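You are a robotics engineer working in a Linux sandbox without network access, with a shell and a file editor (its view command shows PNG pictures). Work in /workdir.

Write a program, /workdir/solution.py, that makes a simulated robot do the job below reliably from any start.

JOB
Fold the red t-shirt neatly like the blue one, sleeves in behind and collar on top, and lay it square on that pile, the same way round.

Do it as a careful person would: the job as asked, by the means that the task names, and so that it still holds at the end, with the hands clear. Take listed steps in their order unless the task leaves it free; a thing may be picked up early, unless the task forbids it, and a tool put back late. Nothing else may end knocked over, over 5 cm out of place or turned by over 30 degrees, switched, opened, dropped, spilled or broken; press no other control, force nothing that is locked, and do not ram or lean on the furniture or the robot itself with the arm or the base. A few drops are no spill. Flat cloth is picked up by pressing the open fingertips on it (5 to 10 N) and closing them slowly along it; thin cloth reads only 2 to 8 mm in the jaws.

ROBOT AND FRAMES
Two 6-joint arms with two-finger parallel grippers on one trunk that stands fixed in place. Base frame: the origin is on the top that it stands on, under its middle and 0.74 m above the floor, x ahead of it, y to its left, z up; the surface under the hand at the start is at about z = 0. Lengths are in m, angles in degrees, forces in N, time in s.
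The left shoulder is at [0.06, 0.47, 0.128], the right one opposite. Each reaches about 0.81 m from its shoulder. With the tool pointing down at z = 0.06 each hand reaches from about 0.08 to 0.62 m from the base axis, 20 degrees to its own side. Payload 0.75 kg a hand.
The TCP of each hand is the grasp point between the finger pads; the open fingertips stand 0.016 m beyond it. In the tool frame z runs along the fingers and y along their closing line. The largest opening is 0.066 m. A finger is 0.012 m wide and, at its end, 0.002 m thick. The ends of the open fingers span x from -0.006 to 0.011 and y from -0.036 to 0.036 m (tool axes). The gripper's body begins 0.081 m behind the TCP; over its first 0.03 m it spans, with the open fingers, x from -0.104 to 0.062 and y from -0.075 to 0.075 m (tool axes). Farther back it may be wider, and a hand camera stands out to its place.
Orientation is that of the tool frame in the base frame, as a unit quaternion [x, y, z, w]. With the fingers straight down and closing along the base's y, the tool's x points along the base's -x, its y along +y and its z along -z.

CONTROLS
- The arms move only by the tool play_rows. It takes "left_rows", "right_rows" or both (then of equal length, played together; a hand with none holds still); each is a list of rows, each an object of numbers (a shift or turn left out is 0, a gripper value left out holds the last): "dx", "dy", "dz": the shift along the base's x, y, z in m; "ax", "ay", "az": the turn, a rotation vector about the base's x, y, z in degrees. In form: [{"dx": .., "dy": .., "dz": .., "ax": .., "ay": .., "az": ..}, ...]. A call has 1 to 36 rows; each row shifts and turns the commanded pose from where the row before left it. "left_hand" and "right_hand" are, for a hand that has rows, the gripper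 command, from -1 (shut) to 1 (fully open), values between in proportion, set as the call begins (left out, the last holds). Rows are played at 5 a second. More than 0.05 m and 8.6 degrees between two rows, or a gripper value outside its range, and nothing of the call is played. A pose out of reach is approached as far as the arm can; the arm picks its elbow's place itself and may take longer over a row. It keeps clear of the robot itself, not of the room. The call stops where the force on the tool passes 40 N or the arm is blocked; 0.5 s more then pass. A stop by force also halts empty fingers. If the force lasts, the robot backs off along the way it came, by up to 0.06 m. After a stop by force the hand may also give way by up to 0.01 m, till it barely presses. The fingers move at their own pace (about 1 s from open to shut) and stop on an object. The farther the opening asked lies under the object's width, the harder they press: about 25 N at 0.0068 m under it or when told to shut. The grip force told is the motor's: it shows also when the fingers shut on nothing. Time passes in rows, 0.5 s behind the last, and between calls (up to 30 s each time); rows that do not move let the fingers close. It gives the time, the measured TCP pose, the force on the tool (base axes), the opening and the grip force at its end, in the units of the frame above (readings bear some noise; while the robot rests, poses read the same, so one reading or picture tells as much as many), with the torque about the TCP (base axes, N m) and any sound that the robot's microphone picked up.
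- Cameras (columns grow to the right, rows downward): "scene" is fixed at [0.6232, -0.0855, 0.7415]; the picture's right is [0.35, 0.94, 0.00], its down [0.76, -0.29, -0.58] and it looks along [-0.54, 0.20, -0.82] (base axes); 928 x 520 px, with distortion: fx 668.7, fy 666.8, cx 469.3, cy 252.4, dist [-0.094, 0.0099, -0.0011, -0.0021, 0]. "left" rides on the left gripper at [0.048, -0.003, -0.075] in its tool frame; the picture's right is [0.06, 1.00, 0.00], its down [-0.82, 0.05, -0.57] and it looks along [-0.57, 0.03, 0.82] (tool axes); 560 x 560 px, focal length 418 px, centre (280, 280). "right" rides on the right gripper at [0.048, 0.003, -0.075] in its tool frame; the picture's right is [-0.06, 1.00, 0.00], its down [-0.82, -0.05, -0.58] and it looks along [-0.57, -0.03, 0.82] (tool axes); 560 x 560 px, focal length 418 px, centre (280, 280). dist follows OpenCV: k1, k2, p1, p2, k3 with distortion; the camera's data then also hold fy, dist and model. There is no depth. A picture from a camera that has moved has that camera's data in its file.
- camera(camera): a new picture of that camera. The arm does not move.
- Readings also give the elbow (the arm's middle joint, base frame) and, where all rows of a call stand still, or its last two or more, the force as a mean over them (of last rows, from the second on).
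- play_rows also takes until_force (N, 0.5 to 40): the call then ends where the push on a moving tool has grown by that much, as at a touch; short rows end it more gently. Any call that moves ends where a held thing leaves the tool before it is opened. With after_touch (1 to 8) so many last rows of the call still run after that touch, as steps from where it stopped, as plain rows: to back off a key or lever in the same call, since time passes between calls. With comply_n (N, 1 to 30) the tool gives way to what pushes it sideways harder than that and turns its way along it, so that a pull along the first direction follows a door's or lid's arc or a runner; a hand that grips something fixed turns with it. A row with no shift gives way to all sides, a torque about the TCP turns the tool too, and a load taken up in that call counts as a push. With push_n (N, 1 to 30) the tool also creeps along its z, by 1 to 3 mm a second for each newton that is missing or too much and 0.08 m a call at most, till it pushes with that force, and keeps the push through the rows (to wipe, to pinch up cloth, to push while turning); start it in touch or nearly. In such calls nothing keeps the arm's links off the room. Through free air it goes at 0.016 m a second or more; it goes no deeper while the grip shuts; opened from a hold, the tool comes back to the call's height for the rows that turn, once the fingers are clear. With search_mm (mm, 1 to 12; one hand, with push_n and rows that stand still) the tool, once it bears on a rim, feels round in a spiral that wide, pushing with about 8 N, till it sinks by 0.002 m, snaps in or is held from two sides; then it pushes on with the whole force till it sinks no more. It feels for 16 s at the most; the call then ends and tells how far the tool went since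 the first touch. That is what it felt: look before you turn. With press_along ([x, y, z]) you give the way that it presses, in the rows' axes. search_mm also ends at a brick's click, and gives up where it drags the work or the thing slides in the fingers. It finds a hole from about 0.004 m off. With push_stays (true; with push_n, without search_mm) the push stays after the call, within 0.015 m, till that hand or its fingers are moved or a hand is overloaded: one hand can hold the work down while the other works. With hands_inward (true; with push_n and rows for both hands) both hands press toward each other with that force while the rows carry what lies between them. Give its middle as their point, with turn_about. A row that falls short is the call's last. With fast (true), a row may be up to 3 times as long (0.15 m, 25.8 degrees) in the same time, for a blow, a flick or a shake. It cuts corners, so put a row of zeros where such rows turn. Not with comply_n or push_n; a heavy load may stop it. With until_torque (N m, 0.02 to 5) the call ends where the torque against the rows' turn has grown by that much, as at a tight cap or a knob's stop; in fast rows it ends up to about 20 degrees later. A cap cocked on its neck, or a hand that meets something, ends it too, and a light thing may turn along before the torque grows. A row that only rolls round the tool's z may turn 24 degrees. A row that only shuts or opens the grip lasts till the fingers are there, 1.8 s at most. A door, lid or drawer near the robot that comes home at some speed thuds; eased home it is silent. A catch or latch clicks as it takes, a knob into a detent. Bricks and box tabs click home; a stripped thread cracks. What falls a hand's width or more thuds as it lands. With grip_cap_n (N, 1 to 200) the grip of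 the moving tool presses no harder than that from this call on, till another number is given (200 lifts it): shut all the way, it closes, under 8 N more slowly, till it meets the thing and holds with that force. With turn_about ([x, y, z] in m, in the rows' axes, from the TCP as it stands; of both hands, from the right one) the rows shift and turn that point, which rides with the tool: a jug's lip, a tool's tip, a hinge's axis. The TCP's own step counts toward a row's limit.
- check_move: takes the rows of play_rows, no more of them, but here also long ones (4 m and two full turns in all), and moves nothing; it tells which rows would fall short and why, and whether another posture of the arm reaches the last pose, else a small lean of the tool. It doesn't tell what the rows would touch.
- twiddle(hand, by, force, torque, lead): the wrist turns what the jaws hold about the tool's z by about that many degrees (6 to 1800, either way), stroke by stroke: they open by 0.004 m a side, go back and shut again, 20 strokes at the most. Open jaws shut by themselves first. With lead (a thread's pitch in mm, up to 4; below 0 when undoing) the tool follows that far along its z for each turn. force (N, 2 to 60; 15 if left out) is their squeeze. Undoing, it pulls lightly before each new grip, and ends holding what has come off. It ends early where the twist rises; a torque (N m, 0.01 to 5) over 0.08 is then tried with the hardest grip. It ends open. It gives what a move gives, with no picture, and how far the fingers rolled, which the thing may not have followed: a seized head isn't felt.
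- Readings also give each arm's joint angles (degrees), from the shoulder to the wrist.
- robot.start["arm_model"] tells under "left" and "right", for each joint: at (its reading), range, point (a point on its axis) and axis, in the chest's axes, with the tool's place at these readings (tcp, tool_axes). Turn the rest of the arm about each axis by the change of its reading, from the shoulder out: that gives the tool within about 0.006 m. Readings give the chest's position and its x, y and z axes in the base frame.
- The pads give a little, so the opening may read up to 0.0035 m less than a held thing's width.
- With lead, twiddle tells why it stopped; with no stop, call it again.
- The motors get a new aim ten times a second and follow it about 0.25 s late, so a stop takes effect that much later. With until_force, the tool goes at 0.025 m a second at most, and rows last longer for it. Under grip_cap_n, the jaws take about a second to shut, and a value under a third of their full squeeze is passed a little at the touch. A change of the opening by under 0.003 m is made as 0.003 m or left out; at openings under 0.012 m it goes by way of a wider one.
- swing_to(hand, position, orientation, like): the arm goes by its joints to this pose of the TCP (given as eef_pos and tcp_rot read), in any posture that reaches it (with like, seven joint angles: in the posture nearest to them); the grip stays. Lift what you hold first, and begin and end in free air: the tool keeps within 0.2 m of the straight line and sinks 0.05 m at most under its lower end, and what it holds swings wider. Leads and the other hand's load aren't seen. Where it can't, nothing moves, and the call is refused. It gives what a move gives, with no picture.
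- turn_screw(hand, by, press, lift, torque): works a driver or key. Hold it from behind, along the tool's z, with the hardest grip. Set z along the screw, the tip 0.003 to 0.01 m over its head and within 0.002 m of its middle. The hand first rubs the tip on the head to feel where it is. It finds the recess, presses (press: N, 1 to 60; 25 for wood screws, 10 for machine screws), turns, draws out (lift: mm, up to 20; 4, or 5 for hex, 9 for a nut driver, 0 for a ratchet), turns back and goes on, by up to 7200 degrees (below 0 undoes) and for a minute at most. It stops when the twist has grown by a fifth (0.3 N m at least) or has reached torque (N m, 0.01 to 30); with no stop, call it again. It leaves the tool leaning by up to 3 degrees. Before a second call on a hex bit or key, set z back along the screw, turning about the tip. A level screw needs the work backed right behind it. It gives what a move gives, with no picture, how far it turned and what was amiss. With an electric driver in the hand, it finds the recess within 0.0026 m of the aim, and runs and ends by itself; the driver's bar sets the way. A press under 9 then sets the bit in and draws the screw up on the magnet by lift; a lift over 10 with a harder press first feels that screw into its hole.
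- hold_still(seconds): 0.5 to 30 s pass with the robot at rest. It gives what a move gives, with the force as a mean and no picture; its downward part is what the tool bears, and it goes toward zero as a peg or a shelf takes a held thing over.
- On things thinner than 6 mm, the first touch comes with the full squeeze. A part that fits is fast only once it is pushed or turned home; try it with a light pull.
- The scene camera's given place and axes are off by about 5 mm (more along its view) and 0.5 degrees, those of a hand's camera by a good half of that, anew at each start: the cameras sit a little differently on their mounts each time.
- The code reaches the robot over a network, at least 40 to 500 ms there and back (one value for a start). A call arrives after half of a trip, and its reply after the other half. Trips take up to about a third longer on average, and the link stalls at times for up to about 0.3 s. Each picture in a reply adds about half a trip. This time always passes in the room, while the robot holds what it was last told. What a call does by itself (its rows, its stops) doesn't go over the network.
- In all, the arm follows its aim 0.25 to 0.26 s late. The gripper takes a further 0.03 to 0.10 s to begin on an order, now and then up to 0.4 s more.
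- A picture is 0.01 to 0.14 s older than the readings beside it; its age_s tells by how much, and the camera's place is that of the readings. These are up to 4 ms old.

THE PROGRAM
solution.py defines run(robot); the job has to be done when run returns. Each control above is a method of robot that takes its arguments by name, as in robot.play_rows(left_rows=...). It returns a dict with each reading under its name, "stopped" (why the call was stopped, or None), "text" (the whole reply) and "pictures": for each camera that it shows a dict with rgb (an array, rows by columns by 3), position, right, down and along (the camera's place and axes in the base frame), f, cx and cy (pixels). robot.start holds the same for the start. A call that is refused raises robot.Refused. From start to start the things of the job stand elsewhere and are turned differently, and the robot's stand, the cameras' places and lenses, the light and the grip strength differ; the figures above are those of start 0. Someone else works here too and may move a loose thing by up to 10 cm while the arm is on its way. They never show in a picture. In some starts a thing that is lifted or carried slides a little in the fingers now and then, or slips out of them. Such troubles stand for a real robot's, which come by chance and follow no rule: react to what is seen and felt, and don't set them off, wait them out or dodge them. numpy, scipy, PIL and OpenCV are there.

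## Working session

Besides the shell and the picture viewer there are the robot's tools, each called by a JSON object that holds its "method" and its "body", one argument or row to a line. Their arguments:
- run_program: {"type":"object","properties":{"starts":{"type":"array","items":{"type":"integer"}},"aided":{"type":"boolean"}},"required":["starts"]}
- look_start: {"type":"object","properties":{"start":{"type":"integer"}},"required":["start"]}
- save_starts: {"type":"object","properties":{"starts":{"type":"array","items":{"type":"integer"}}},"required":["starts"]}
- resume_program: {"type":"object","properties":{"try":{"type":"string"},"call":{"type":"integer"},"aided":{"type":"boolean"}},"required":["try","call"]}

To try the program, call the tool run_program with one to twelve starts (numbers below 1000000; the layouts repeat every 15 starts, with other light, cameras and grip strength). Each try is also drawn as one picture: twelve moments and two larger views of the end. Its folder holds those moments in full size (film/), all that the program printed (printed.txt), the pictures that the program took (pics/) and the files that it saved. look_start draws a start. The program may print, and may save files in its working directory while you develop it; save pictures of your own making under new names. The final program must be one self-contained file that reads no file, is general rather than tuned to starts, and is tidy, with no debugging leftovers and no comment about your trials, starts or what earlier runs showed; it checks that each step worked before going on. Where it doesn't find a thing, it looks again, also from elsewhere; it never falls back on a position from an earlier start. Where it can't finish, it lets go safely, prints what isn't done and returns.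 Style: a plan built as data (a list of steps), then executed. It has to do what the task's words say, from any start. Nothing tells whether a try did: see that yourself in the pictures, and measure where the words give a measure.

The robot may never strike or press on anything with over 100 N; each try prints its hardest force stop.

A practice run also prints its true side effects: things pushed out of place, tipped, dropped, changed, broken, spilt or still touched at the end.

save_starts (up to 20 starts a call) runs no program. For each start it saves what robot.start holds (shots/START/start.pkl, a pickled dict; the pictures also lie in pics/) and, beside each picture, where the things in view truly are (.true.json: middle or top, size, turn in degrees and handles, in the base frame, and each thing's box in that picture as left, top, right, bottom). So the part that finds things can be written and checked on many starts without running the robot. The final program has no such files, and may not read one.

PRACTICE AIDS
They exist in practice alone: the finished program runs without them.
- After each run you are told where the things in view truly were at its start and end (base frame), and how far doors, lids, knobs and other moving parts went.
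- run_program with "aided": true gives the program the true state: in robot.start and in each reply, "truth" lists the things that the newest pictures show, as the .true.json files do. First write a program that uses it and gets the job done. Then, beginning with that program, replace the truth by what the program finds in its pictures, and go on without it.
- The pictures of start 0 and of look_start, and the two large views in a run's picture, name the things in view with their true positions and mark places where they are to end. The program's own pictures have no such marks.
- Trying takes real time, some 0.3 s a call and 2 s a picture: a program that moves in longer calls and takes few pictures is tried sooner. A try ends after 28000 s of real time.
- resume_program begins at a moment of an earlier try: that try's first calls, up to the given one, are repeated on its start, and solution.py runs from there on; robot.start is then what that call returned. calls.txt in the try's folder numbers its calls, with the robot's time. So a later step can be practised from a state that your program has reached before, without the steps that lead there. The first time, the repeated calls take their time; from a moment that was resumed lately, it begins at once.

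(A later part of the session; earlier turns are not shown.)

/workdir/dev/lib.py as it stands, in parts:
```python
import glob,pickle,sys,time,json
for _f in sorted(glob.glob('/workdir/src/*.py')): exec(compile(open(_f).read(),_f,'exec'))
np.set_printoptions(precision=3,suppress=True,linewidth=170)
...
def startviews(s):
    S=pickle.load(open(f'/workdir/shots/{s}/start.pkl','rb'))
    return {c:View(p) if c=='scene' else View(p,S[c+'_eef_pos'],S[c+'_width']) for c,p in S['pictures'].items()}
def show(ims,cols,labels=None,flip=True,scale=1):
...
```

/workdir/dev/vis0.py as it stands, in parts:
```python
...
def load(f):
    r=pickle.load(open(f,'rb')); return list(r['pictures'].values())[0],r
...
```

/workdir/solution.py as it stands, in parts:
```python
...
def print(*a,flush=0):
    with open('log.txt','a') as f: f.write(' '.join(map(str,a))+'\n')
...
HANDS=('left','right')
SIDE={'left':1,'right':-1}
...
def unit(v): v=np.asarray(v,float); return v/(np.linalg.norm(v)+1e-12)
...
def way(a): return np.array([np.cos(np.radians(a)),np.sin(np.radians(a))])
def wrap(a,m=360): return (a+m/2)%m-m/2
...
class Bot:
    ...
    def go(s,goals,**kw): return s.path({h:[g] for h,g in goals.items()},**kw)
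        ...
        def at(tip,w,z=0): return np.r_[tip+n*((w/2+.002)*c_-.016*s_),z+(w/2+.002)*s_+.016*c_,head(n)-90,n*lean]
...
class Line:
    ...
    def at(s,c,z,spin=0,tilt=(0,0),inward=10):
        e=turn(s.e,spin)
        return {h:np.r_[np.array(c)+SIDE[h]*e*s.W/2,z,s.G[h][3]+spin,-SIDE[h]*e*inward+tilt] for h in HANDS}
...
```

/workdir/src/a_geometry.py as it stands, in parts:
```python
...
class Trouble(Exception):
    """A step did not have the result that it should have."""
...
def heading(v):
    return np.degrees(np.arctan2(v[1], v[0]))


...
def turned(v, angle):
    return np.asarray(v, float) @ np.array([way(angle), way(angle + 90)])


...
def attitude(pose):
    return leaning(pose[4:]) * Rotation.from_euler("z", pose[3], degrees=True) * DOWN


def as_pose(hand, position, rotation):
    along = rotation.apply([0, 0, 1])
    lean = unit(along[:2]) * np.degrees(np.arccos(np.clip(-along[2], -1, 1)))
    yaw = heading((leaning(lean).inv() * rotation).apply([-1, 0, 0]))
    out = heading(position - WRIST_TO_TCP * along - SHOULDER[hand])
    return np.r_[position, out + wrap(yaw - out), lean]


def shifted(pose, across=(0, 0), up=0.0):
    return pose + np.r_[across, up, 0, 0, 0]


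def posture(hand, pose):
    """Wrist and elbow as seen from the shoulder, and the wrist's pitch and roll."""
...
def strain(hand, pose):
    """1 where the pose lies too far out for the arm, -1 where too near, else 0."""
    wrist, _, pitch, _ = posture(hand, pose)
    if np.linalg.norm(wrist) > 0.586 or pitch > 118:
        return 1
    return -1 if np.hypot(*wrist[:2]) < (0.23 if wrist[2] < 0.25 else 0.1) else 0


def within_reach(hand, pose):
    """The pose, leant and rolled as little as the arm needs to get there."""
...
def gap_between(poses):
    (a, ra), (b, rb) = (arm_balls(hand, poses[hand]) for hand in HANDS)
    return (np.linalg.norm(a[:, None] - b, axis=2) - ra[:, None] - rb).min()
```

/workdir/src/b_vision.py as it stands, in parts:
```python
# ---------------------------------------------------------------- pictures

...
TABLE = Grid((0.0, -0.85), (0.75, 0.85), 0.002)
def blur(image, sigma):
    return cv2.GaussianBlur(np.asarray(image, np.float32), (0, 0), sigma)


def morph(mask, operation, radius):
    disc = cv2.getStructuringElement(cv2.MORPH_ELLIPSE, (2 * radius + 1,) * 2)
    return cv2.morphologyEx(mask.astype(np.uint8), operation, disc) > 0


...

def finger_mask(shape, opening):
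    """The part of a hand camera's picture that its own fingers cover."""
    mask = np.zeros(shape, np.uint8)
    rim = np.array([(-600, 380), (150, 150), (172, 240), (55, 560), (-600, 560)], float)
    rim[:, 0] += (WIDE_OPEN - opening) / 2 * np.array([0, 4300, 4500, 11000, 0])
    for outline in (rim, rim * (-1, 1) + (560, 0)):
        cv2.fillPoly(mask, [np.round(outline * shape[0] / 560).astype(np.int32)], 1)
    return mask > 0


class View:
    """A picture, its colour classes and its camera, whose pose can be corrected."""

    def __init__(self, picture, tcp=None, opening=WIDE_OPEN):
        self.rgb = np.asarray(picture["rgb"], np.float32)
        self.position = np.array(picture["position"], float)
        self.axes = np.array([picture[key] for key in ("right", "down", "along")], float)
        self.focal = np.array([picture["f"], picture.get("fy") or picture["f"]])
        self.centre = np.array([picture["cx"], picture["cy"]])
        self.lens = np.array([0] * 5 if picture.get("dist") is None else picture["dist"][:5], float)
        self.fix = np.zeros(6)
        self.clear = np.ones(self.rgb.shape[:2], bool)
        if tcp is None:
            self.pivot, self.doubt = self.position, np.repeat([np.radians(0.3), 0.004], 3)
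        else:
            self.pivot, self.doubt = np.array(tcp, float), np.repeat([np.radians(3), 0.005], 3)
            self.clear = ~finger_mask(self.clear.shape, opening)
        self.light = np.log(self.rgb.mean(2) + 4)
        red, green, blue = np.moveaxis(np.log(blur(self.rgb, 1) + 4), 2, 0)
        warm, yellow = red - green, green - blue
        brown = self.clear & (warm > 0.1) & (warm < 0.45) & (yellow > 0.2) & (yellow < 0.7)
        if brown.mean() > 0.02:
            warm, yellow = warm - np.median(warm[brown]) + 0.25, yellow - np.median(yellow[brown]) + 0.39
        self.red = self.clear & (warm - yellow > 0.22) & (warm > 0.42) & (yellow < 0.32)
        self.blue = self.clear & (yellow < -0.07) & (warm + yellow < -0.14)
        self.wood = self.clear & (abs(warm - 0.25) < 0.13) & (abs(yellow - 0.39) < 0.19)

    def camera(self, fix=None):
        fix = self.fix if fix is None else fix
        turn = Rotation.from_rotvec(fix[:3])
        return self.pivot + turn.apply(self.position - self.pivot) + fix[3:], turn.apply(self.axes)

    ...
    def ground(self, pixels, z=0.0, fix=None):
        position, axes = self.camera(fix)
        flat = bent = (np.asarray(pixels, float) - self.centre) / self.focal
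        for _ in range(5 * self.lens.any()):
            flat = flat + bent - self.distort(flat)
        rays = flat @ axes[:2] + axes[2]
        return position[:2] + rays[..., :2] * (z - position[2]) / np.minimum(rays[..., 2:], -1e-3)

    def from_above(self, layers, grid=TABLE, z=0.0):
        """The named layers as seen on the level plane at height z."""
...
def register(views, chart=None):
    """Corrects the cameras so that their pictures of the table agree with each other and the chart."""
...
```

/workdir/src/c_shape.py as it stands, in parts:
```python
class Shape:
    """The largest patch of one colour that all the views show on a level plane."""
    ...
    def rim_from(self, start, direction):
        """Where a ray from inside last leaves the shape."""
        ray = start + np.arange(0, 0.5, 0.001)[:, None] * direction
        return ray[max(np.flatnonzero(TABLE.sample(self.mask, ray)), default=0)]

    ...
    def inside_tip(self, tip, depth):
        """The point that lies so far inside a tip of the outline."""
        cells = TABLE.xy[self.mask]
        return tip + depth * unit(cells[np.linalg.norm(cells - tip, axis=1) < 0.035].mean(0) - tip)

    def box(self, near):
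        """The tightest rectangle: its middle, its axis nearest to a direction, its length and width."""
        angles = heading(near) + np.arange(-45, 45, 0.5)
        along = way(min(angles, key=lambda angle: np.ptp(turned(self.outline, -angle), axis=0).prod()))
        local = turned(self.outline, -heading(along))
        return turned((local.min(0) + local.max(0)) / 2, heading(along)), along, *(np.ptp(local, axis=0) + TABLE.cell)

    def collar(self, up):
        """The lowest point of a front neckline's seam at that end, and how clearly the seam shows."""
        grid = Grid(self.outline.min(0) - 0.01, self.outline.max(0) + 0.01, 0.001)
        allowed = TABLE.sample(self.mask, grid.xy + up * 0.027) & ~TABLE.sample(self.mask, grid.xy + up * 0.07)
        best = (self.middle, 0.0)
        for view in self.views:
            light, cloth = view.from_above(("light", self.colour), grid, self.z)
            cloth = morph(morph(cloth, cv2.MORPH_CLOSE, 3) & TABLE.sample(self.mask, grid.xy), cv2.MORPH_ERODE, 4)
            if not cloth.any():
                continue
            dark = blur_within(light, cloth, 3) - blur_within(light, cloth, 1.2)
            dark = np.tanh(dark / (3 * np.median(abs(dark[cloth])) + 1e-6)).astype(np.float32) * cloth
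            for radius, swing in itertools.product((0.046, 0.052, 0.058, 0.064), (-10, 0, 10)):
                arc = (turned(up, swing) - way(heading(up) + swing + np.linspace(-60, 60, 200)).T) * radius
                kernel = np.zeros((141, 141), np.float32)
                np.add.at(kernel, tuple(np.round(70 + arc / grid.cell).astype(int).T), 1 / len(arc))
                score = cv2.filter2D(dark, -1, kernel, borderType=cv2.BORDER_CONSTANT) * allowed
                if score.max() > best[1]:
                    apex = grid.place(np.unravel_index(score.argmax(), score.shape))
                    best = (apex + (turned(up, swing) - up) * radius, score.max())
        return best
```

View /workdir/pics/m.png

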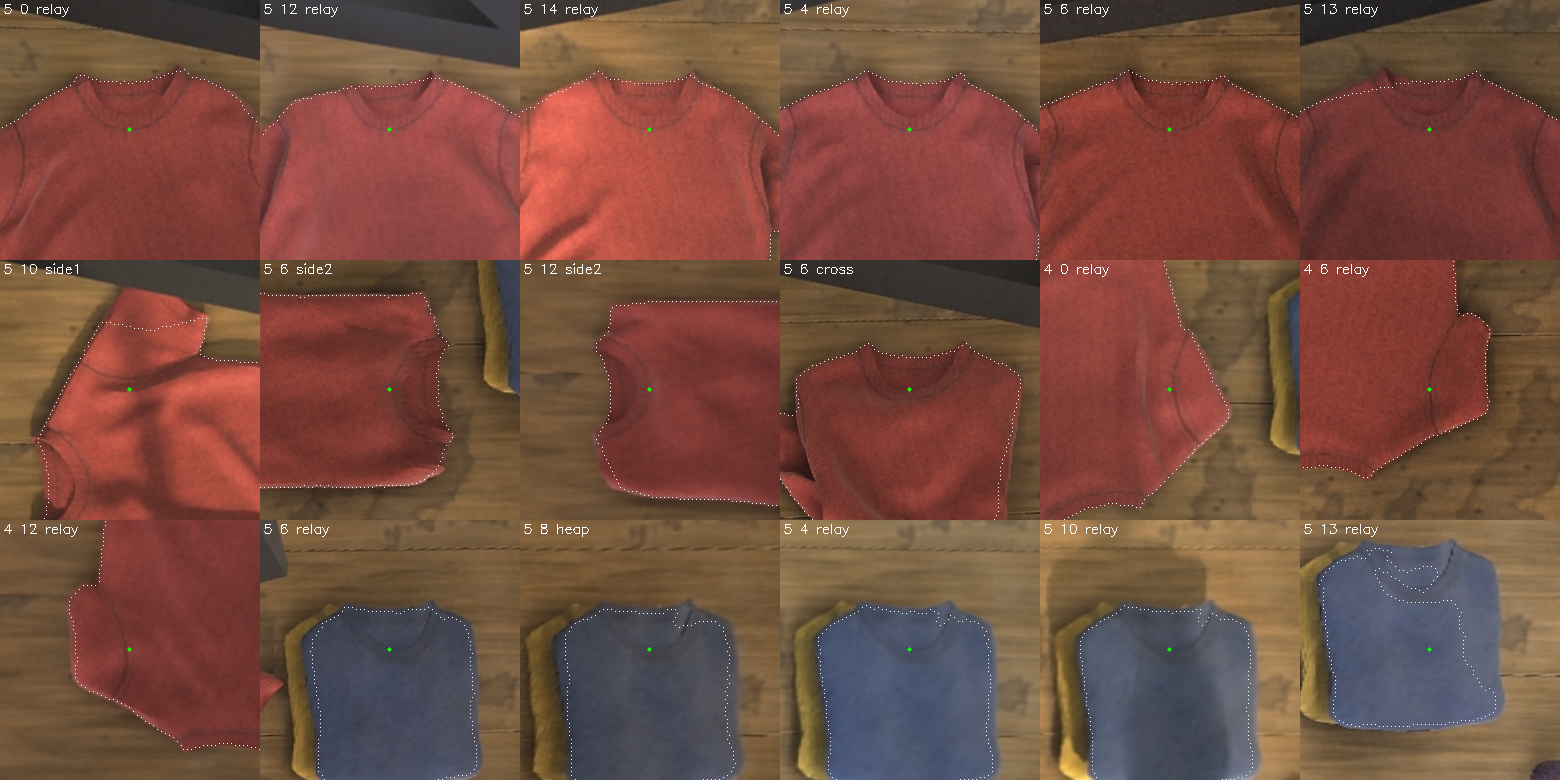

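```bash
cd /workdir && python3 - <<'E'
s=open('src/b_vision.py').read()
a=s.index('def finger_mask'); b=s.index('class View')
s=s[:a]+'''def finger_zone(shape, opening):
    """The part of a hand camera's picture in which its own fingers can show."""
    zone = np.zeros(shape, np.uint8)
    rim = np.array([(-600, 330), (160, 125), (195, 240), (85, 560), (-600, 560)], float)
    rim[:, 0] += (WIDE_OPEN - opening) / 2 * np.array([0, 4300, 4500, 11000, 0])
    for outline in (rim, rim * (-1, 1) + (560, 0)):
        cv2.fillPoly(zone, [np.round(outline * shape[0] / 560).astype(np.int32)], 1)
    return zone > 0


'''+s[b:]
a=s.index('        self.clear = np.ones'); b=s.index('    def camera')
s=s[:a]+'''        fingers = np.zeros(self.rgb.shape[:2], bool)
        if tcp is None:
            self.pivot, self.doubt = self.position, np.repeat([np.radians(0.3), 0.004], 3)
        else:
            self.pivot, self.doubt = np.array(tcp, float), np.repeat([np.radians(3), 0.005], 3)
            fingers = finger_zone(fingers.shape, opening)
        self.light = np.log(self.rgb.mean(2) + 4)
        red, green, blue = np.moveaxis(np.log(blur(self.rgb, 1.2) + 4), 2, 0)
        warm, yellow = red - green, green - blue
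        brown = ~fingers & (warm > 0.1) & (warm < 0.45) & (yellow > 0.2) & (yellow < 0.7)
        if brown.mean() > 0.02:  # the table top serves as the white balance
            warm, yellow = warm - np.median(warm[brown]) + 0.25, yellow - np.median(yellow[brown]) + 0.39
        red = (warm - yellow > 0.22) & (warm > 0.42) & (yellow < 0.32)
        wood = (abs(warm - 0.25) < 0.13) & (abs(yellow - 0.39) < 0.19)
        self.clear = ~morph(fingers & ~morph(red | wood, cv2.MORPH_CLOSE, 2), cv2.MORPH_DILATE, 4)
        self.red, self.wood = red & self.clear, wood & self.clear
        self.blue = self.clear & (yellow < 0) & (warm + yellow < -0.03)

'''+s[b:]
open('src/b_vision.py','w').write(s)
s=open('src/c_shape.py').read()
s=s.replace('def collar(self, up):','def collar(self, up, spine):').replace("at that end, and how","on the line up from spine, and how")
s=s.replace("        best = (self.middle, 0.0)","        allowed &= abs((grid.xy - spine) @ turned(up, 90)) < 0.04\n        best = (self.middle, 0.0)")
open('src/c_shape.py','w').write(s)
E
cat > src/d_arms.py <<'E'
# ---------------------------------------------------------------- moving

def pinch_pose(hand, spot, yaw, slant=0.0):
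    """The reachable pose, jaws level, that has the fingertips on a spot of the table."""
    options = itertools.product(range(-60, 61, 5), range(-45, 46, 3))
    for twist, lean in sorted(options, key=lambda option: 3 * abs(option[0]) + abs(option[1] - slant)):
        ahead = way(yaw + twist)
        tip = TCP_TO_TIP * np.sin(np.radians(lean)) - 0.002
        pose = np.r_[spot - ahead * tip, TCP_TO_TIP, yaw + twist, ahead * lean]
        if not strain(hand, pose) and not strain(hand, shifted(pose, up=0.05)):
            return pose
    raise Trouble("the cloth is out of reach")


def yaws_for(hand, spot, closing):
    """The yaws, within the wrist's roll, at which the jaws close along that heading."""
    out = heading(spot - SHOULDER[hand][:2])
    nearest = wrap(closing + 90 - out, 180)
    return [out + roll for roll in (nearest, nearest - 180, nearest + 180) if abs(roll) < 160]


def view_pose(hand, target, both):
    """A high pose whose camera sees the target between the open fingers."""
    out = unit(target - SHOULDER[hand][:2])
    place = np.r_[SHOULDER[hand][:2] + 0.4 * out, 0.48 if both else 0.44]
    if both:
        place[1] = SIDE[hand] * max(SIDE[hand] * place[1], 0.07)
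    sight = unit(np.r_[target, -0.09] - place)
    below = np.r_[SIDE[hand] * Y if both else -out, 0]
    below = unit(below - sight * (below @ sight))
    return as_pose(hand, place, Rotation.align_vectors([sight, below], [[-0.74, 0, 0.672], [-0.672, 0, -0.74]])[0])


def kept_apart(poses):
    """The poses, within reach and with the wrists leant away from each other as needed."""
    poses = {hand: within_reach(hand, pose) for hand, pose in poses.items()}
    for _ in range(25):
        if len(poses) < 2 or gap_between(poses) > 0.02:
            break
        across = unit(poses["left"][:2] - poses["right"][:2])
        poses = {hand: within_reach(hand, poses[hand] - np.r_[0, 0, 0, 0, 2 * SIDE[hand] * across]) for hand in HANDS}
    return poses


class Arms:
    """Plays routes, which are lists of {hand: pose}."""

    def __init__(self, robot):
        self.robot, self.reading = robot, robot.start

    def pose(self, hand):
        return as_pose(hand, np.array(self.reading[hand + "_eef_pos"]), Rotation.from_quat(self.reading[hand + "_tcp_rot"]))

    def moved(self, hands, across=(0, 0), up=0.0):
        return {hand: shifted(self.pose(hand), across, up) for hand in hands}

    def raised(self, hands, z):
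        return {hand: shifted(self.pose(hand), up=max(0, z - self.pose(hand)[2])) for hand in hands}

    def holds(self, hand):
        return 0.001 < self.reading[hand + "_width"] < 0.018

    def view(self, camera, picture=None):
        picture = picture or self.robot.camera(camera=camera)["pictures"][camera]
        if camera not in HANDS:
            return View(picture)
        return View(picture, self.reading[camera + "_eef_pos"], self.reading[camera + "_width"])

    def play(self, route, step=0.045, turn=8, opening=None, pause=0, **options):
        hands = list(route[0])
        poses = [np.array([self.pose(hand) for hand in hands])]
        for goal in route:
            change = np.array([within_reach(hand, goal[hand]) for hand in hands]) - poses[-1]
            count = max(np.linalg.norm(change[:, :3], axis=1).max() / step, 1,
                        (abs(change[:, 3]) + np.linalg.norm(change[:, 4:], axis=1)).max() / turn)
            poses.extend(np.linspace(poses[-1], poses[-1] + change, int(np.ceil(count)) + 1)[1:])
        poses += poses[-1:] * pause
        for first in range(0, len(poses) - 1, 36):
            part, call = np.array(poses[first:first + 37]), dict(options)
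            for k, hand in enumerate(hands):
                call[hand + "_rows"] = [self.row(a, b) for a, b in zip(part[:, k], part[1:, k])]
                if opening is not None:
                    call[hand + "_hand"] = 2 * opening / WIDE_OPEN - 1
            self.reading = self.robot.play_rows(**call)
            if self.reading["stopped"]:
                raise Trouble(self.reading["stopped"])
            if any(np.linalg.norm(self.pose(hand)[:3] - part[-1, k, :3]) > 0.06 for k, hand in enumerate(hands)):
                raise Trouble("a hand did not get where it was sent")

    @staticmethod
    def row(start, end):
        turn = (attitude(end) * attitude(start).inv()).as_rotvec(degrees=True)
        return dict(zip(("dx", "dy", "dz", "ax", "ay", "az"), np.r_[end[:3] - start[:3], turn].tolist()))

    def hover(self, grasps, opening):
        above = [{hand: shifted(pose, up=z) for hand, pose in grasps.items()} for z in (0.16, 0.06)]
        self.play([self.raised(grasps, 0.15), kept_apart(above[0])], step=0.06, turn=14, opening=opening, fast=True)
        self.play(above[1:], step=0.035)

    def pinch(self, grasps, push=6):
        self.play([{hand: shifted(pose, up=0.008) for hand, pose in grasps.items()}], step=0.02)
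        self.play([self.moved(grasps)], pause=2, push_n=push, press_along=[0, 0, -1])
        self.play([self.moved(grasps)], opening=0)

    def let_go(self, hands, ahead, opening=0.02):
        """Opens a little and wipes the pinched ridge flat on the way out."""
        self.play([self.moved(hands)], opening=opening)
        self.play([self.moved(hands, ahead * 0.03, 0.012), self.moved(hands, ahead * 0.05, 0.08)])
E
cat > src/e_job.py <<'E'
# ---------------------------------------------------------------- the job

SLEEVE_SPAN = 0.45      # the most that two hands stretch the shirt
INSET = 0.018           # from an edge of the cloth to a pinch
FOLD_ALLOWANCE = 0.014  # a fold's edge comes to lie outside its pinches; this is for both sides
COLLAR_SHOWS = 0.52     # seam score from which a front neckline counts as seen


def expect(condition, complaint):
    if not condition:
        raise Trouble(complaint)


def station(middle, z, spin=0.0, tilt=(0, 0), span=None, inward=10):
    """Where two hands hold the line between their pinches."""
    return dict(middle=np.array(middle, float), z=z, spin=spin, tilt=np.array(tilt, float), span=span, inward=inward)


def line_poses(spots, grasps, at):
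    line = spots["left"] - spots["right"]
    along, span = turned(unit(line), at["spin"]), at["span"] or np.linalg.norm(line)
    return {hand: np.r_[at["middle"] + SIDE[hand] * along * span / 2, at["z"], grasps[hand][3] + at["spin"],
                        at["tilt"] - SIDE[hand] * along * at["inward"]] for hand in HANDS}


def choose_grasps(spots, stations, inward):
    """Pinches across the line between two spots that leave the wrists the most room on the way."""
    along = unit(spots["left"] - spots["right"])
    options = []
    for yaws in itertools.product(*(yaws_for(hand, spots[hand], heading(along) + 90) for hand in HANDS)):
        for lean in range(inward, 40, 6):
            grasps = {hand: pinch_pose(hand, spots[hand], yaw, -SIDE[hand] * lean * (along @ way(yaw)))
                      for hand, yaw in zip(HANDS, yaws)}
            if gap_between(grasps) > 0.015:
                route = [grasps] + [line_poses(spots, grasps, at) for at in stations]
                rolls = np.abs([[posture(hand, poses[hand])[3] for hand in HANDS] for poses in route]).max(0)
                options.append((rolls.sum() + 20 * np.maximum(rolls - 155, 0).sum() + 3 * lean, grasps))
                break
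    expect(options, "there is no room for both hands")
    return min(options, key=lambda option: option[0])[1]


class Job:
    """What is known about the table, and the steps that work on the shirt."""

    def __init__(self, robot):
        self.arms = Arms(robot)
        self.grain, self.cover = np.zeros((2, *TABLE.shape), np.float32)
        self.shirt = self.pile = None
        self.bench = np.array([0.34, 0.0])  # the middle of the free part of the table
        self.up = X                         # from the hem to the collar
        self.folded_side = -X               # from the shirt's middle to the first side fold

    # ------------------------------------------------------------ looking

    def chart(self):
        return self.grain / np.maximum(self.cover, 1) if self.cover.any() else None

    def views_of(self, target, hands=HANDS, scene=False):
        poses = {hand: view_pose(hand, target, len(hands) == 2) for hand in hands}
        self.arms.play([self.arms.raised(hands, 0.15), poses], step=0.07, turn=16, opening=WIDE_OPEN, fast=True)
        views = [self.arms.view(camera) for camera in (*hands, *["scene"] * scene)]
        for view, ties in zip(views, register(views, self.chart())):
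            if ties >= 20:
                grain = view.grain() * (self.cover < 4)
                self.grain += grain
                self.cover += grain != 0
        return views[:len(hands)]

    def look(self, target, scene=False):
        """Finds the shirt; aims anew until all of it has been seen."""
        elsewhere = [self.bench, self.bench - 0.25 * Y, self.bench + 0.25 * Y]
        views = []
        for nudge in (0, 0.08, -0.08, 0, 0):
            views += self.views_of(np.clip(target, (0.2, -0.3), (0.5, 0.3)), scene=scene)
            self.shirt = Shape(views, "red", 0.005)
            if self.shirt.whole:
                return self.shirt
            if self.shirt.found:
                target = self.shirt.box(X)[0] + nudge * X
            elif elsewhere:
                target, views = elsewhere.pop(0), []
        expect(self.shirt.found, "the red shirt is not to be seen")
        return self.shirt

    def look_at_pile(self, guess):
        hand = "left" if guess[1] > 0 else "right"
        for elsewhere in ((0.4, 0.3), (0.4, 0.6), (0.4, 0.1), (0.4, 0.45)):
            views = self.views_of(guess, [hand])
            blue = Shape(views, "blue", PILE_HEIGHT - 0.01)
            if blue.whole and blue.area > 0.02:
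                break
            guess = blue.middle if blue.found else np.array(elsewhere) * (1, SIDE[hand])
        else:
            raise Trouble("the blue shirt is not to be seen")
        middle, along, _, _ = blue.box(X)
        up = max((turned(along, angle) for angle in (0, 90, 180, 270)), key=lambda up: blue.collar(up, middle)[1])
        self.pile = Pile(*blue.box(up))
        return views

    def survey(self):
        first = [self.arms.view(camera, picture) for camera, picture in self.arms.robot.start["pictures"].items()]
        red = max((Shape([view], "red", 0.02) for view in first), key=lambda shape: shape.area)
        views = self.look(red.middle if red.found else self.bench, scene=True).views
        blue = max((Shape([view], "blue", PILE_HEIGHT) for view in views), key=lambda shape: shape.area)
        views = views + self.look_at_pile(blue.middle if blue.found else np.array([0.4, -0.4]))
        bare = np.any([np.any(view.from_above(("wood", "red")), axis=0) for view in views], axis=0)
        things = TABLE.xy[morph(~bare, cv2.MORPH_OPEN, 4) & (abs(TABLE.xy[..., 0] - 0.36) < 0.17)][:, 1]
        y = self.shirt.middle[1]
        self.room = things[things < y - 0.1].max(initial=-0.6), things[things > y + 0.1].min(initial=0.6)
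        self.bench = np.array([0.34, np.clip(0, self.room[0] + 0.25, self.room[1] - 0.27)])

    # ------------------------------------------------------------ two-handed carrying

    def take(self, grasps, opening, push=6):
        self.arms.hover(grasps, opening)
        for hand in grasps:
            self.arms.view(hand)
        self.arms.pinch(grasps, push)
        expect(all(map(self.arms.holds, grasps)), "a pinch caught no cloth")

    def carry(self, spots, legs, ahead, opening=0.036, inward=0, release=0.02, push=6, step=0.04):
        """Pinches two spots, takes them along the legs' stations and lets go."""
        grasps = choose_grasps(spots, [at for leg in legs for at in leg], inward)
        self.take(grasps, opening, push)
        for leg in legs:
            route = [kept_apart(line_poses(spots, grasps, at)) for at in leg]
            self.arms.play(route, step=step, pause=2 * (leg[-1]["z"] > 0.2))
            expect(all(map(self.arms.holds, HANDS)), "the cloth slipped out")
        self.arms.let_go(HANDS, ahead, release)

    # ------------------------------------------------------------ steps

    def spread(self):
        """Takes the two tips that lie farthest apart, stretches the shirt and draws it out on the table."""
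        shirt, y = self.shirt, self.bench[1]
        lines = shirt.outline[:, None] - shirt.outline
        ends = np.unravel_index(np.argmax(np.linalg.norm(lines, axis=2) + 0.15 * lines[..., 1]), lines.shape[:2])
        spots = {hand: shirt.inside_tip(shirt.outline[end], 0.014) for hand, end in zip(HANDS, ends)}
        spin = 90 - heading(lines[ends])
        lift = [station(sum(spots.values()) / 2, 0.12, inward=24), station((0.45, y), 0.33, spin, span=0.3, inward=30),
                station((0.5, y), 0.32, spin, span=SLEEVE_SPAN, inward=30)]
        lay = [station((x, y), z, spin, span=SLEEVE_SPAN - 0.005, inward=30) for x, z in ((0.48, 0.28), (0.28, 0.08), (0.21, 0.03))]
        self.carry(spots, [lift, lay], 0 * X, opening=0.045, inward=24, release=0.04)
        self.up = -X
        self.look(self.bench)

    def hem(self):
        """The middle of the hem, the way up the shirt from there, and the body's width."""
        shirt = self.shirt
        middle, down, uneven = shirt.edge(shirt.middle, -self.up, 0.09)
        sides = [shirt.edge(middle - down * 0.08, turned(down, angle), 0.05) for angle in (90, -90)]
        across = unit(sides[0][1] - sides[1][1])
        width = (sides[0][0] - sides[1][0]) @ across
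        note("hem", middle, down, uneven, width, [side[1:] for side in sides])
        expect(max(uneven, sides[0][2], sides[1][2]) < 0.02 and 0.24 < width < 0.32, "the hem does not lie straight")
        along = turned(down, 90)
        return middle + along * (((sides[0][0] + sides[1][0]) / 2 - middle) @ across), -down, width

    def lay_flat(self):
        """Hangs the shirt from its hem corners and lays it out with the collar ahead."""
        middle, up, width = self.hem()
        y, across = self.bench[1], turned(up, 90) * np.sign(up[0])
        spots = {hand: self.shirt.rim_from(middle + up * 0.015, SIDE[hand] * across) - SIDE[hand] * across * 0.014
                 for hand in HANDS}
        spin, span = 90 - heading(across), np.linalg.norm(spots["left"] - spots["right"]) - 0.004
        lift = [station(middle + up * 0.03, 0.08), station((0.36, y), 0.27, span=span),
                station((0.45, y), 0.4, spin, span=span), station((0.54, y), 0.4, spin, span=span)]
        lay = [station((x, y), z, spin, tilt * X, span) for x, z, tilt in ((0.51, 0.36, 0), (0.21, 0.07, 20), (0.15, 0.022, 30))]
        self.carry(spots, [lift, lay], -X, inward=12)
        self.up = X
        self.look(self.bench)

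    def fold_line(self, inside, up):
        """The two spots to pinch on the lengthwise line through a point."""
        return self.shirt.rim_from(inside, -up) + up * (INSET + 0.004), self.shirt.rim_from(inside, up) - up * INSET

    def fold_first_side(self):
        """Hangs the shirt from one fold line, turns it crosswise and lays it with that side underneath."""
        middle, up, _ = self.hem()
        collar, clarity = self.shirt.collar(up, middle)
        note("collar", collar, clarity)
        expect(clarity > COLLAR_SHOWS, "the front of the collar does not show")
        up = unit(collar - middle)
        side = turned(up, 90 if self.bench[1] <= 0.02 else -90)
        low, high = self.fold_line((middle + collar) / 2 + side * (self.pile.width - FOLD_ALLOWANCE) / 2, up)
        spots = dict(zip(HANDS if high[1] > 0 else HANDS[::-1], (high, low)))
        spin = wrap(90 - heading(spots["left"] - spots["right"]))
        ahead = X * np.sign(turned(side, spin)[0])
        start, centre = (low + high) / 2, self.bench * (1, 0.7)
        end = centre + ahead * 0.13
        lift = [station(start - side * 0.02, 0.08), station((start + centre * X) / 2, 0.3),
                station(centre * (1, 0.5), 0.38, spin * 0.3), station(centre, 0.38, spin * 0.65),
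                station(centre - ahead * 0.1, 0.38, spin), station(end - ahead * 0.33, 0.37, spin)]
        lay = [station(end - ahead * 0.31, 0.33, spin), station(end - ahead * 0.06, 0.07, spin, -15 * ahead),
               station(end, 0.022, spin, -15 * ahead)]
        self.carry(spots, [lift, lay], ahead)
        self.up, self.folded_side = turned(up, spin), ahead
        self.look(end - ahead * 0.13)

    def fold_second_side(self):
        """Swings the other fold line up over the first fold and back, so that its side slides underneath."""
        shirt = self.shirt
        edge, outward, uneven = shirt.edge(shirt.box(X)[0], self.folded_side, 0.12)
        up, ahead = turned(outward, 90) * np.sign(turned(outward, 90) @ self.up), -outward
        collar, clarity = shirt.collar(up, edge + ahead * self.pile.width / 2)
        note("side1", edge, outward, uneven, (collar - edge) @ ahead, clarity)
        radius = self.pile.width - FOLD_ALLOWANCE / 2 - VAR.get("narrow", 0.004)
        ends = sorted(self.fold_line(edge + ahead * radius, up), key=lambda spot: -spot[1])
        hinge = sum(ends) / 2 - ahead * radius
        drag, tilt = VAR.get("drag", 0.03), VAR.get("tilt", 30)

        def swung(angle, slack, shift=0.0, tilt=0):
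            out, z = way(angle) * (radius - slack)
            return station(hinge + ahead * (out + shift), 0.02 + z, tilt=-ahead * tilt)

        lift = [swung(20, 0.016), swung(40, 0.018), swung(60, 0.016), swung(85, 0.005)]
        lay = [swung(60, 0.01, 0, tilt / 2), swung(40, 0.01, 0, tilt), swung(20, 0.012, drag * 0.2, tilt), swung(1, 0.014, drag, 15)]
        self.carry(dict(zip(HANDS, ends)), [lift, lay], ahead, inward=9, step=0.032)
        self.up = up
        self.look(hinge + ahead * radius / 2)
E
cat > dev/hook.py <<'E'
# ---- development hook
import pickle, time, traceback, collections
Pile = collections.namedtuple("Pile", "middle up length width")
PILE_HEIGHT = 0.041
VAR = {}
TAG = ['start']; T0 = time.time()
np.set_printoptions(precision=3, suppress=True, linewidth=200, legacy='1.25')
def _f(a):
    if isinstance(a, (float, np.floating)): return '%.3f' % a
    if isinstance(a, (list, tuple)): return '(' + ' '.join(map(_f, a)) + ')'
    return str(a)
def note(*a):
    with open('log.txt', 'a') as f: f.write('[%d] %s ' % (time.time() - T0, TAG[0]) + ' '.join(map(_f, a)) + '\n')
class Spy:
    def __init__(s, r):
        s.r = r; s.start = r.start; s.Refused = r.Refused; s.last = r.start; s.n = 0; s.truth = {}; s.keep(r.start)
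    def keep(s, r):
        for t in r.get('truth') or []: s.truth[t['name']] = t
    def play_rows(s, **k):
        s.n += 1; before = s.last; r = s.last = s.r.play_rows(**k)
        o = []
        for h in HANDS:
            if h + '_rows' in k:
                g = np.array(before[h + '_eef_pos']) + np.sum([[x['dx'], x['dy'], x['dz']] for x in k[h + '_rows']], 0)
                p = as_pose(h, np.array(r[h + '_eef_pos']), Rotation.from_quat(r[h + '_tcp_rot']))
                o += [h[0], p[:3], p[3:].round().astype(int), 'e', ((p[:3] - g) * 1000).round().astype(int), 'F', np.round(r[h + '_force']).astype(int), 'w%.1f' % (1000 * r[h + '_width'])]
        note('#%d t%.0f' % (s.n, r['t']), *o, r['stopped'] or '', *[l for l in r['text'].split('\n') if 'reach' in l or 'sound' in l])
        return r
    def camera(s, camera):
        s.n += 1; r = s.r.camera(camera=camera); s.keep(r)
        near = camera != 'scene' and s.last[camera + '_eef_pos'][2] < .3
        pickle.dump(dict(r, last={k: v for k, v in s.last.items() if k != 'pictures'}), open(f'shot_{s.n:03d}_{camera}_{"near" * near}{TAG[0]}.pkl', 'wb'))
        if camera != 'left' and not near: note('#%d truth' % s.n, {k: v for k, v in s.truth.get('red merino t-shirt', {}).items() if k not in ('name', 'box', 'centre')})
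        return r
def dev_run(job, names):
    for name in names:
        TAG[0] = name.replace('_', '')
        try: getattr(job, name)()
        except Exception as e:
            note('FAIL', traceback.format_exc()); print('FAIL', name, repr(e)[:100]); TAG[0] = 'fail'; job.arms.view('scene'); return False
    return True
E
cat > dev/exp.py <<'E'
def strip(self):
    middle, up, length, width = self.shirt.box(self.up)
    collar, clarity = self.shirt.collar(up, middle)
    note('strip', middle, up, length, width, 'collar off', (collar - middle) @ turned(up, 90), clarity)
    c = middle + up * (length / 2 - VAR.get('F', .192)); v = turned(up, 90); v = v * np.sign(v[0])
    return c, up, self.shirt.rim_from(c, v) - v * .017, self.shirt.rim_from(c, -v) + v * .017
def cross_hang(self):
    c, up, far, near = strip(self); spin = wrap(-heading(up)); y = self.bench[1] * .6
    spots = dict(zip(HANDS if spin > 0 else HANDS[::-1], (far, near)))
    lift = [station(c, .23), station((.38, y / 2), .235, spin / 2), station((.5, y), .23, spin)]
    lay = [station((.48, y), .195, spin), station((.35, y), .075, spin, 20 * X), station((.29, y), .03, spin, 20 * X)]
    self.carry(spots, [lift, lay], -X, opening=.045, push=8, step=.035, release=.025); self.up = X
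    self.look(np.array([.38, y]))
def cross_roll(self):
    c, up, far, near = strip(self); h = VAR['h']; d = -up
    spots = dict(zip(HANDS if d[1] > 0 else HANDS[::-1], (far, near)))
    back = .19 - np.sqrt(.19 ** 2 - h * h); T = .34 - h - back * .5
    lift = [station(c - d * back * .2, .02 + h / 2), station(c - d * back * .5, .02 + h)]
    lay = [station(c + d * (T - .13), .02 + h, tilt=-10 * d), station(c + d * (T - .05), .075, tilt=-20 * d), station(c + d * T, .03, tilt=-20 * d)]
    self.carry(spots, [lift, lay], d, opening=.045, push=8, step=.03, release=.025)
    self.look(c + d * (T - .09))
Job.cross_hang = cross_hang; Job.cross_roll = cross_roll
def which(robot):
    return {375: 0, 413: 4, 402: 6, 321: 10, 369: 13, 296: 12, 381: 14}.get(0)
def run(robot):
    spy = Spy(robot); job = Job(spy)
    key = tuple(np.round(robot.start['left_eef_pos'], 4)); s = KEYS.get(key)
    VAR.update(TABLE_OF_VARS.get(s, {})); note('start', s, VAR)
    dev_run(job, ['survey']); note(job.pile, job.room, job.bench)
    dev_run(job, ['spread', 'lay_flat', 'fold_first_side', 'fold_second_side', 'cross_roll' if 'h' in VAR else 'cross_hang'])
TABLE_OF_VARS = {0: dict(h=.08, drag=.01), 12: dict(h=.12, drag=.03), 4: dict(h=.12, drag=.01), 10: dict(h=.08, drag=.03),
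                 6: dict(drag=.01), 3: dict(drag=.03), 9: dict(drag=.01), 11: dict(drag=.03)}
E
cat > dev/build.py <<'E'
import glob,sys,pickle,numpy as np
parts=[open(f).read() for f in sorted(glob.glob('/workdir/src/*.py'))]
if len(sys.argv)>1:
    K={tuple(float(x) for x in np.round(pickle.load(open(f,'rb'))['left_eef_pos'],4)):int(f.split('/')[-2]) for f in glob.glob('/workdir/shots/*/start.pkl')}
    parts+=[open('/workdir/dev/hook.py').read(),'KEYS='+repr(K)+'\n']+[open('/workdir/dev/'+f).read() for f in sys.argv[1:]]
s='\n\n'.join(parts); compile(s,'s','exec'); open('/workdir/solution.py','w').write(s)
E
cat > dev/fake.py <<'E'
# dry run: ideal arm, pictures replayed from an earlier try (checks for crashes, reach, clearance)
import sys,glob,pickle,os,numpy as np
os.makedirs('/tmp/fake',exist_ok=True); os.chdir('/tmp/fake'); os.system('rm -f *')
exec(open('/workdir/solution.py').read())
class Fake:
    Refused=KeyboardInterrupt
    def __init__(s,start,pics):
        s.start=pickle.load(open(f'/workdir/shots/{start}/start.pkl','rb')); s.r={k:v for k,v in s.start.items() if k!='pictures'}; s.r['text']=''; s.pics=pics
    def play_rows(s,**k):
        r=s.r=dict(s.r); n=len(k.get('left_rows') or k['right_rows']); worst=[1,0,0,0]
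        for i in range(n):
            for h in HANDS:
                if h+'_rows' in k:
                    x=k[h+'_rows'][i]; d=np.array([x[a] for a in ('dx','dy','dz')]); a=np.array([x[a] for a in ('ax','ay','az')]); m=3 if k.get('fast') else 1
                    assert np.linalg.norm(d)<=.05*m and np.linalg.norm(a)<=8.6*m
                    r[h+'_eef_pos']=r[h+'_eef_pos']+d; r[h+'_tcp_rot']=(Rotation.from_rotvec(a,degrees=True)*Rotation.from_quat(r[h+'_tcp_rot'])).as_quat()
                    if h+'_hand' in k: r[h+'_width']=max(.003,(k[h+'_hand']+1)*.033)
            P={h:as_pose(h,np.array(r[h+'_eef_pos']),Rotation.from_quat(r[h+'_tcp_rot'])) for h in HANDS}; worst[0]=min(worst[0],gap_between(P))
            for h in HANDS:
                w,_,p,ro=posture(h,P[h]); worst[1:]=np.maximum(worst[1:],[np.linalg.norm(w),p,abs(ro)])
        if worst[0]<.012 or worst[1]>.597 or worst[2]>123 or worst[3]>170: print('  !!',TAG[0],np.array(worst),P)
        return r
    def camera(s,camera): return s.pics(s,camera)
st=sys.argv[1]
def pics(s,c):
    if c=='scene': return {'pictures':{c:s.start['pictures'][c]}}
    tag={'survey':'heap','spread':'spread','layflat':'relay','foldfirstside':'side1'}.get(TAG[0],'side2')
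    if tag=='heap' and c=='right' and s.r['right_eef_pos'][2]<.46: r=pickle.load(open(glob.glob(f'/workdir/runs/005_start{st}/shot_*left_relay.pkl')[0],'rb')); p=r['pictures']['left']; p['tcp']=r['last']['left_eef_pos']; return {'pictures':{c:p}}
    r=pickle.load(open(glob.glob(f'/workdir/runs/005_start{st}/shot_*{c}_{tag}.pkl')[0],'rb')); r['pictures'][c]['tcp']=r['last'][c+'_eef_pos']; return r
_V=View.__init__
View.__init__=lambda s,p,tcp=None,opening=.066:_V(s,p,p.get('tcp',tcp),opening)
run(Fake(st,pics))
E
python3 dev/build.py exp.py && time python3 dev/fake.py 12 && grep -v "truth" /tmp/fake/log.txt | grep -v "#" ; python3 dev/fake.py 6 && grep -v "truth" /tmp/fake/log.txt | grep -v "#"; grep "cross" /tmp/fake/log.txt | cut -c1-200
```

```text
FAIL survey TypeError("can't multiply sequence by non-int of type 'numpy.bool'")
FAIL survey TypeError("can't multiply sequence by non-int of type 'numpy.bool'")Traceback (most recent call last):
  File "/workdir/dev/fake.py", line 32, in <module>
    run(Fake(st,pics))
    ~~~^^^^^^^^^^^^^^^
  File "<string>", line 774, in run
AttributeError: 'Job' object has no attribute 'room'

real	0m0.625s
user	0m0.618s
sys	0m0.126s
Traceback (most recent call last):
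  File "/workdir/dev/fake.py", line 32, in <module>
    run(Fake(st,pics))
    ~~~^^^^^^^^^^^^^^^
  File "<string>", line 774, in run
AttributeError: 'Job' object has no attribute 'room'
```

```bash
cd /workdir && tail -12 /tmp/fake/log.txt; sed -i 's/pause=2 \* (leg\[-1\]\["z"\] > 0.2)/pause=2 if leg[-1]["z"] > 0.2 else 0/' src/e_job.py; sed -i 's/range(5 \* self.lens.any())/range(5 if self.lens.any() else 0)/' src/b_vision.py; sed -i 's/{"near" \* near}/{"near" * bool(near)}/' dev/hook.py
python3 dev/build.py exp.py && time python3 dev/fake.py 12 ; grep -v "truth" /tmp/fake/log.txt | grep -v "#" ; python3 dev/fake.py 6 ; grep -v "truth" /tmp/fake/log.txt | grep -v "#"; grep "cross" /tmp/fake/log.txt | cut -c1-200
```

```text
[0] start start 6 {'drag': 0.01}
[0] survey #1 t0 l [0.338 0.183 0.48 ] [ 87   4 -53] e [0 0 0] F [0 1 1] w66.0 r [ 0.255 -0.121  0.48 ] [-80   6  71] e [0 0 0] F [0 0 0] w66.0 
[0] survey FAIL Traceback (most recent call last):
  File "<string>", line 737, in dev_run
  File "<string>", line 580, in survey
  File "<string>", line 551, in look
  File "<string>", line 538, in views_of
  File "<string>", line 430, in view
  File "<string>", line 731, in camera
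TypeError: can't multiply sequence by non-int of type 'numpy.bool'

[0] fail #3 truth {'corners': [[0.323, 0.266, 0.005], [0.297, 0.069, 0.014], [0.452, 0.071, 0.024], [0.486, 0.169, 0.003]], 'top_z': 0.06, 'own_corners': [[0.296, 0.126, 0.002], [0.375, 0.079, 0.015], [0.45, 0.082, 0.011], [0.33, 0.254, 0.001]], 'lies_open': 0.24, 'neck': [0.492, 0.144, 0.015]}
  !! crossroll [  0.005   0.584  91.597 141.637] {'left': array([   0.232,    0.011,    0.176, -180.   ,    0.   ,    0.   ]), 'right': array([ 0.404,  0.011,  0.176,  0.   , 17.814,  8.137])}
[0] start start 12 {'h': 0.12, 'drag': 0.03}
[1] survey ([ 0.383 -0.376] [0.999 0.052] 0.188 0.176) (-0.296 0.330) [0.34 0.  ]
[2] layflat hem [0.456 0.032] [ 0.999 -0.044] 0.003 0.287 (([0.044 0.999] 0.004) ([-0.044 -0.999] 0.003))
[3] foldfirstside hem [ 0.116 -0.008] [-1.    -0.022] 0.003 0.279 (([ 0.022 -1.   ] 0.003) ([0.038 0.999] 0.004))
[3] foldfirstside collar [0.444 0.   ] 0.768
[4] foldsecondside side1 [0.194 0.008] [-1.  0.] 0.008 0.090 0.757
[5] crossroll strip [0.322 0.01 ] [0. 1.] 0.386 0.214 collar off -0.009 0.803
FAIL survey Trouble('the blue shirt is not to be seen')
[0] start start 6 {'drag': 0.01}
[2] survey FAIL Traceback (most recent call last):
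  File "<string>", line 737, in dev_run
  File "<string>", line 582, in survey
  File "<string>", line 571, in look_at_pile
Trouble: the blue shirt is not to be seen

real	0m7.295s
user	0m7.250s
sys	0m0.337s
Traceback (most recent call last):
  File "/workdir/dev/fake.py", line 32, in <module>
    run(Fake(st,pics))
    ~~~^^^^^^^^^^^^^^^
  File "<string>", line 774, in run
AttributeError: 'Job' object has no attribute 'room'
```

```bash
cd /workdir && python3 - <<'E'
s=open('src/b_vision.py').read()
s=s.replace('''        self.clear = ~morph(fingers & ~morph(red | wood, cv2.MORPH_CLOSE, 2), cv2.MORPH_DILATE, 4)
        self.red, self.wood = red & self.clear, wood & self.clear
        self.blue = self.clear & (yellow < 0) & (warm + yellow < -0.03)
''','''        blue = (yellow < 0) & (warm + yellow < -0.06)
        self.clear = ~morph(morph(fingers & ~(red | wood | blue), cv2.MORPH_OPEN, 6), cv2.MORPH_DILATE, 6)
        self.red, self.wood, self.blue = (mask & self.clear for mask in (red, wood, blue))
''')
open('src/b_vision.py','w').write(s)
E
sed -i "s/VAR.get('F', .192)/VAR.get('F', .198)/; s/T = .34 - h/T = .37 - h/" dev/exp.py
cat > dev/t4.py <<'E'
from lib import *
ims=[]
for s in range(15):
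    V=startviews(s)
    for c in ('left','right'):
        v=V[c]; im=v.rgb*.6
        im[v.red]+=(90,0,0); im[v.blue]+=(0,0,150); im[v.wood]+=(0,50,0); im[~v.clear]+=(70,70,70)
        ims.append(im)
show(ims,8,flip=False,scale=.35)
E
cd dev; python3 t4.py; cd ..; python3 dev/build.py exp.py;  python3 dev/fake.py 6 ; grep -v "truth" /tmp/fake/log.txt | grep -v "#"; grep "cross" /tmp/fake/log.txt | cut -c1-200
```

```text
  !! crosshang [  0.008   0.586  93.314 133.077] {'left': array([  0.5  ,   0.113,   0.23 , -90.   ,   8.539, -16.934]), 'right': array([ 0.5  , -0.05 ,  0.23 , 90.   , 15.196, 24.495])}
[0] start start 6 {'drag': 0.01}
[1] survey ([ 0.386 -0.279] [1.    0.017] 0.187 0.178) (-0.198 0.450) [0.34  0.052]
[2] layflat hem [0.469 0.078] [1. 0.] 0.002 0.288 (([0.04  0.999] 0.003) ([ 0. -1.] 0.002))
[3] foldfirstside hem [0.125 0.049] [-0.999  0.044] 0.003 0.288 (([-0.084 -0.996] 0.003) ([0.044 0.999] 0.003))
[3] foldfirstside collar [0.453 0.039] 0.764
[4] foldsecondside side1 [0.203 0.035] [-1.     0.017] 0.004 0.086 0.754
[5] crosshang strip [0.31  0.035] [-0.008 -1.   ] 0.393 0.201 collar off -0.001 0.739
[5] crosshang strip [0.31  0.035] [-0.008 -1.   ] 0.393 0.201 collar off -0.001 0.739
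[5] crosshang #63 t0 l [0.394 0.036 0.176] [-180   -4   -9] e [0 0 0] F [0 1 1] w45.0 r [0.224 0.037 0.176] [ 0 32  0] e [0 0 0] F [0 0 0] w45.0 
[5] crosshang #64 t0 l [0.394 0.036 0.076] [-180   -9    0] e [0 0 0] F [0 1 1] w45.0 r [0.224 0.037 0.076] [ 0 30  0] e [0 0 0] F [0 0 0] w45.0 
[5] crosshang #67 t0 l [0.394 0.036 0.024] [-180   -9    0] e [0 0 0] F [0 1 1] w45.0 r [0.224 0.037 0.024] [ 0 30  0] e [0 0 0] F [0 0 0] w45.0 
[5] crosshang #68 t0 l [0.394 0.036 0.024] [-180   -9    0] e [0 0 0] F [0 1 1] w45.0 r [0.224 0.037 0.024] [ 0 30  0] e [0 0 0] F [0 0 0] w45.0 
[5] crosshang #69 t0 l [0.394 0.036 0.024] [-180   -9    0] e [0 0 0] F [0 1 1] w3.0 r [0.224 0.037 0.024] [ 0 30  0] e [0 0 0] F [0 0 0] w3.0 
[5] crosshang #70 t0 l [0.5   0.113 0.23 ] [-90   9 -17] e [0 0 0] F [0 1 1] w3.0 r [ 0.5  -0.05  0.23] [90 15 24] e [0 0 0] F [0 0 0] w3.0 
[5] crosshang #71 t0 l [0.29  0.113 0.03 ] [-90  20 -22] e [0 0 0] F [0 1 1] w3.0 r [ 0.29 -0.05  0.03] [90 20 22] e [0 0 0] F [0 0 0] w3.0 
[5] crosshang #72 t0 l [0.29  0.113 0.03 ] [-90  20 -22] e [0 0 0] F [0 1 1] w25.0 r [ 0.29 -0.05  0.03] [90 20 22] e [0 0 0] F [0 0 0] w25.0 
[5] crosshang #73 t0 l [0.24  0.113 0.11 ] [-90  20 -22] e [0 0 0] F [0 1 1] w25.0 r [ 0.24 -0.05  0.11] [90 20 22] e [0 0 0] F [0 0 0] w25.0 
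[5] crosshang #74 t0 l [0.296 0.147 0.48 ] [ 85   5 -59] e [0 0 0] F [0 1 1] w66.0 r [ 0.275 -0.133  0.48 ] [-84   6  64] e [0 0 0] F [0 0 0] w66.0 
[5] crosshang #76 truth {'corners': [[0.22, 0.216, 0.013], [0.218, -0.141, 0.014], [0.401, -0.134, 0.008], [0.398, 0.227, 0.014]], 'top_z': 0.025, 'own_corners': [[0.374, 0.226, 0.002], [0.252, 0.213,
```

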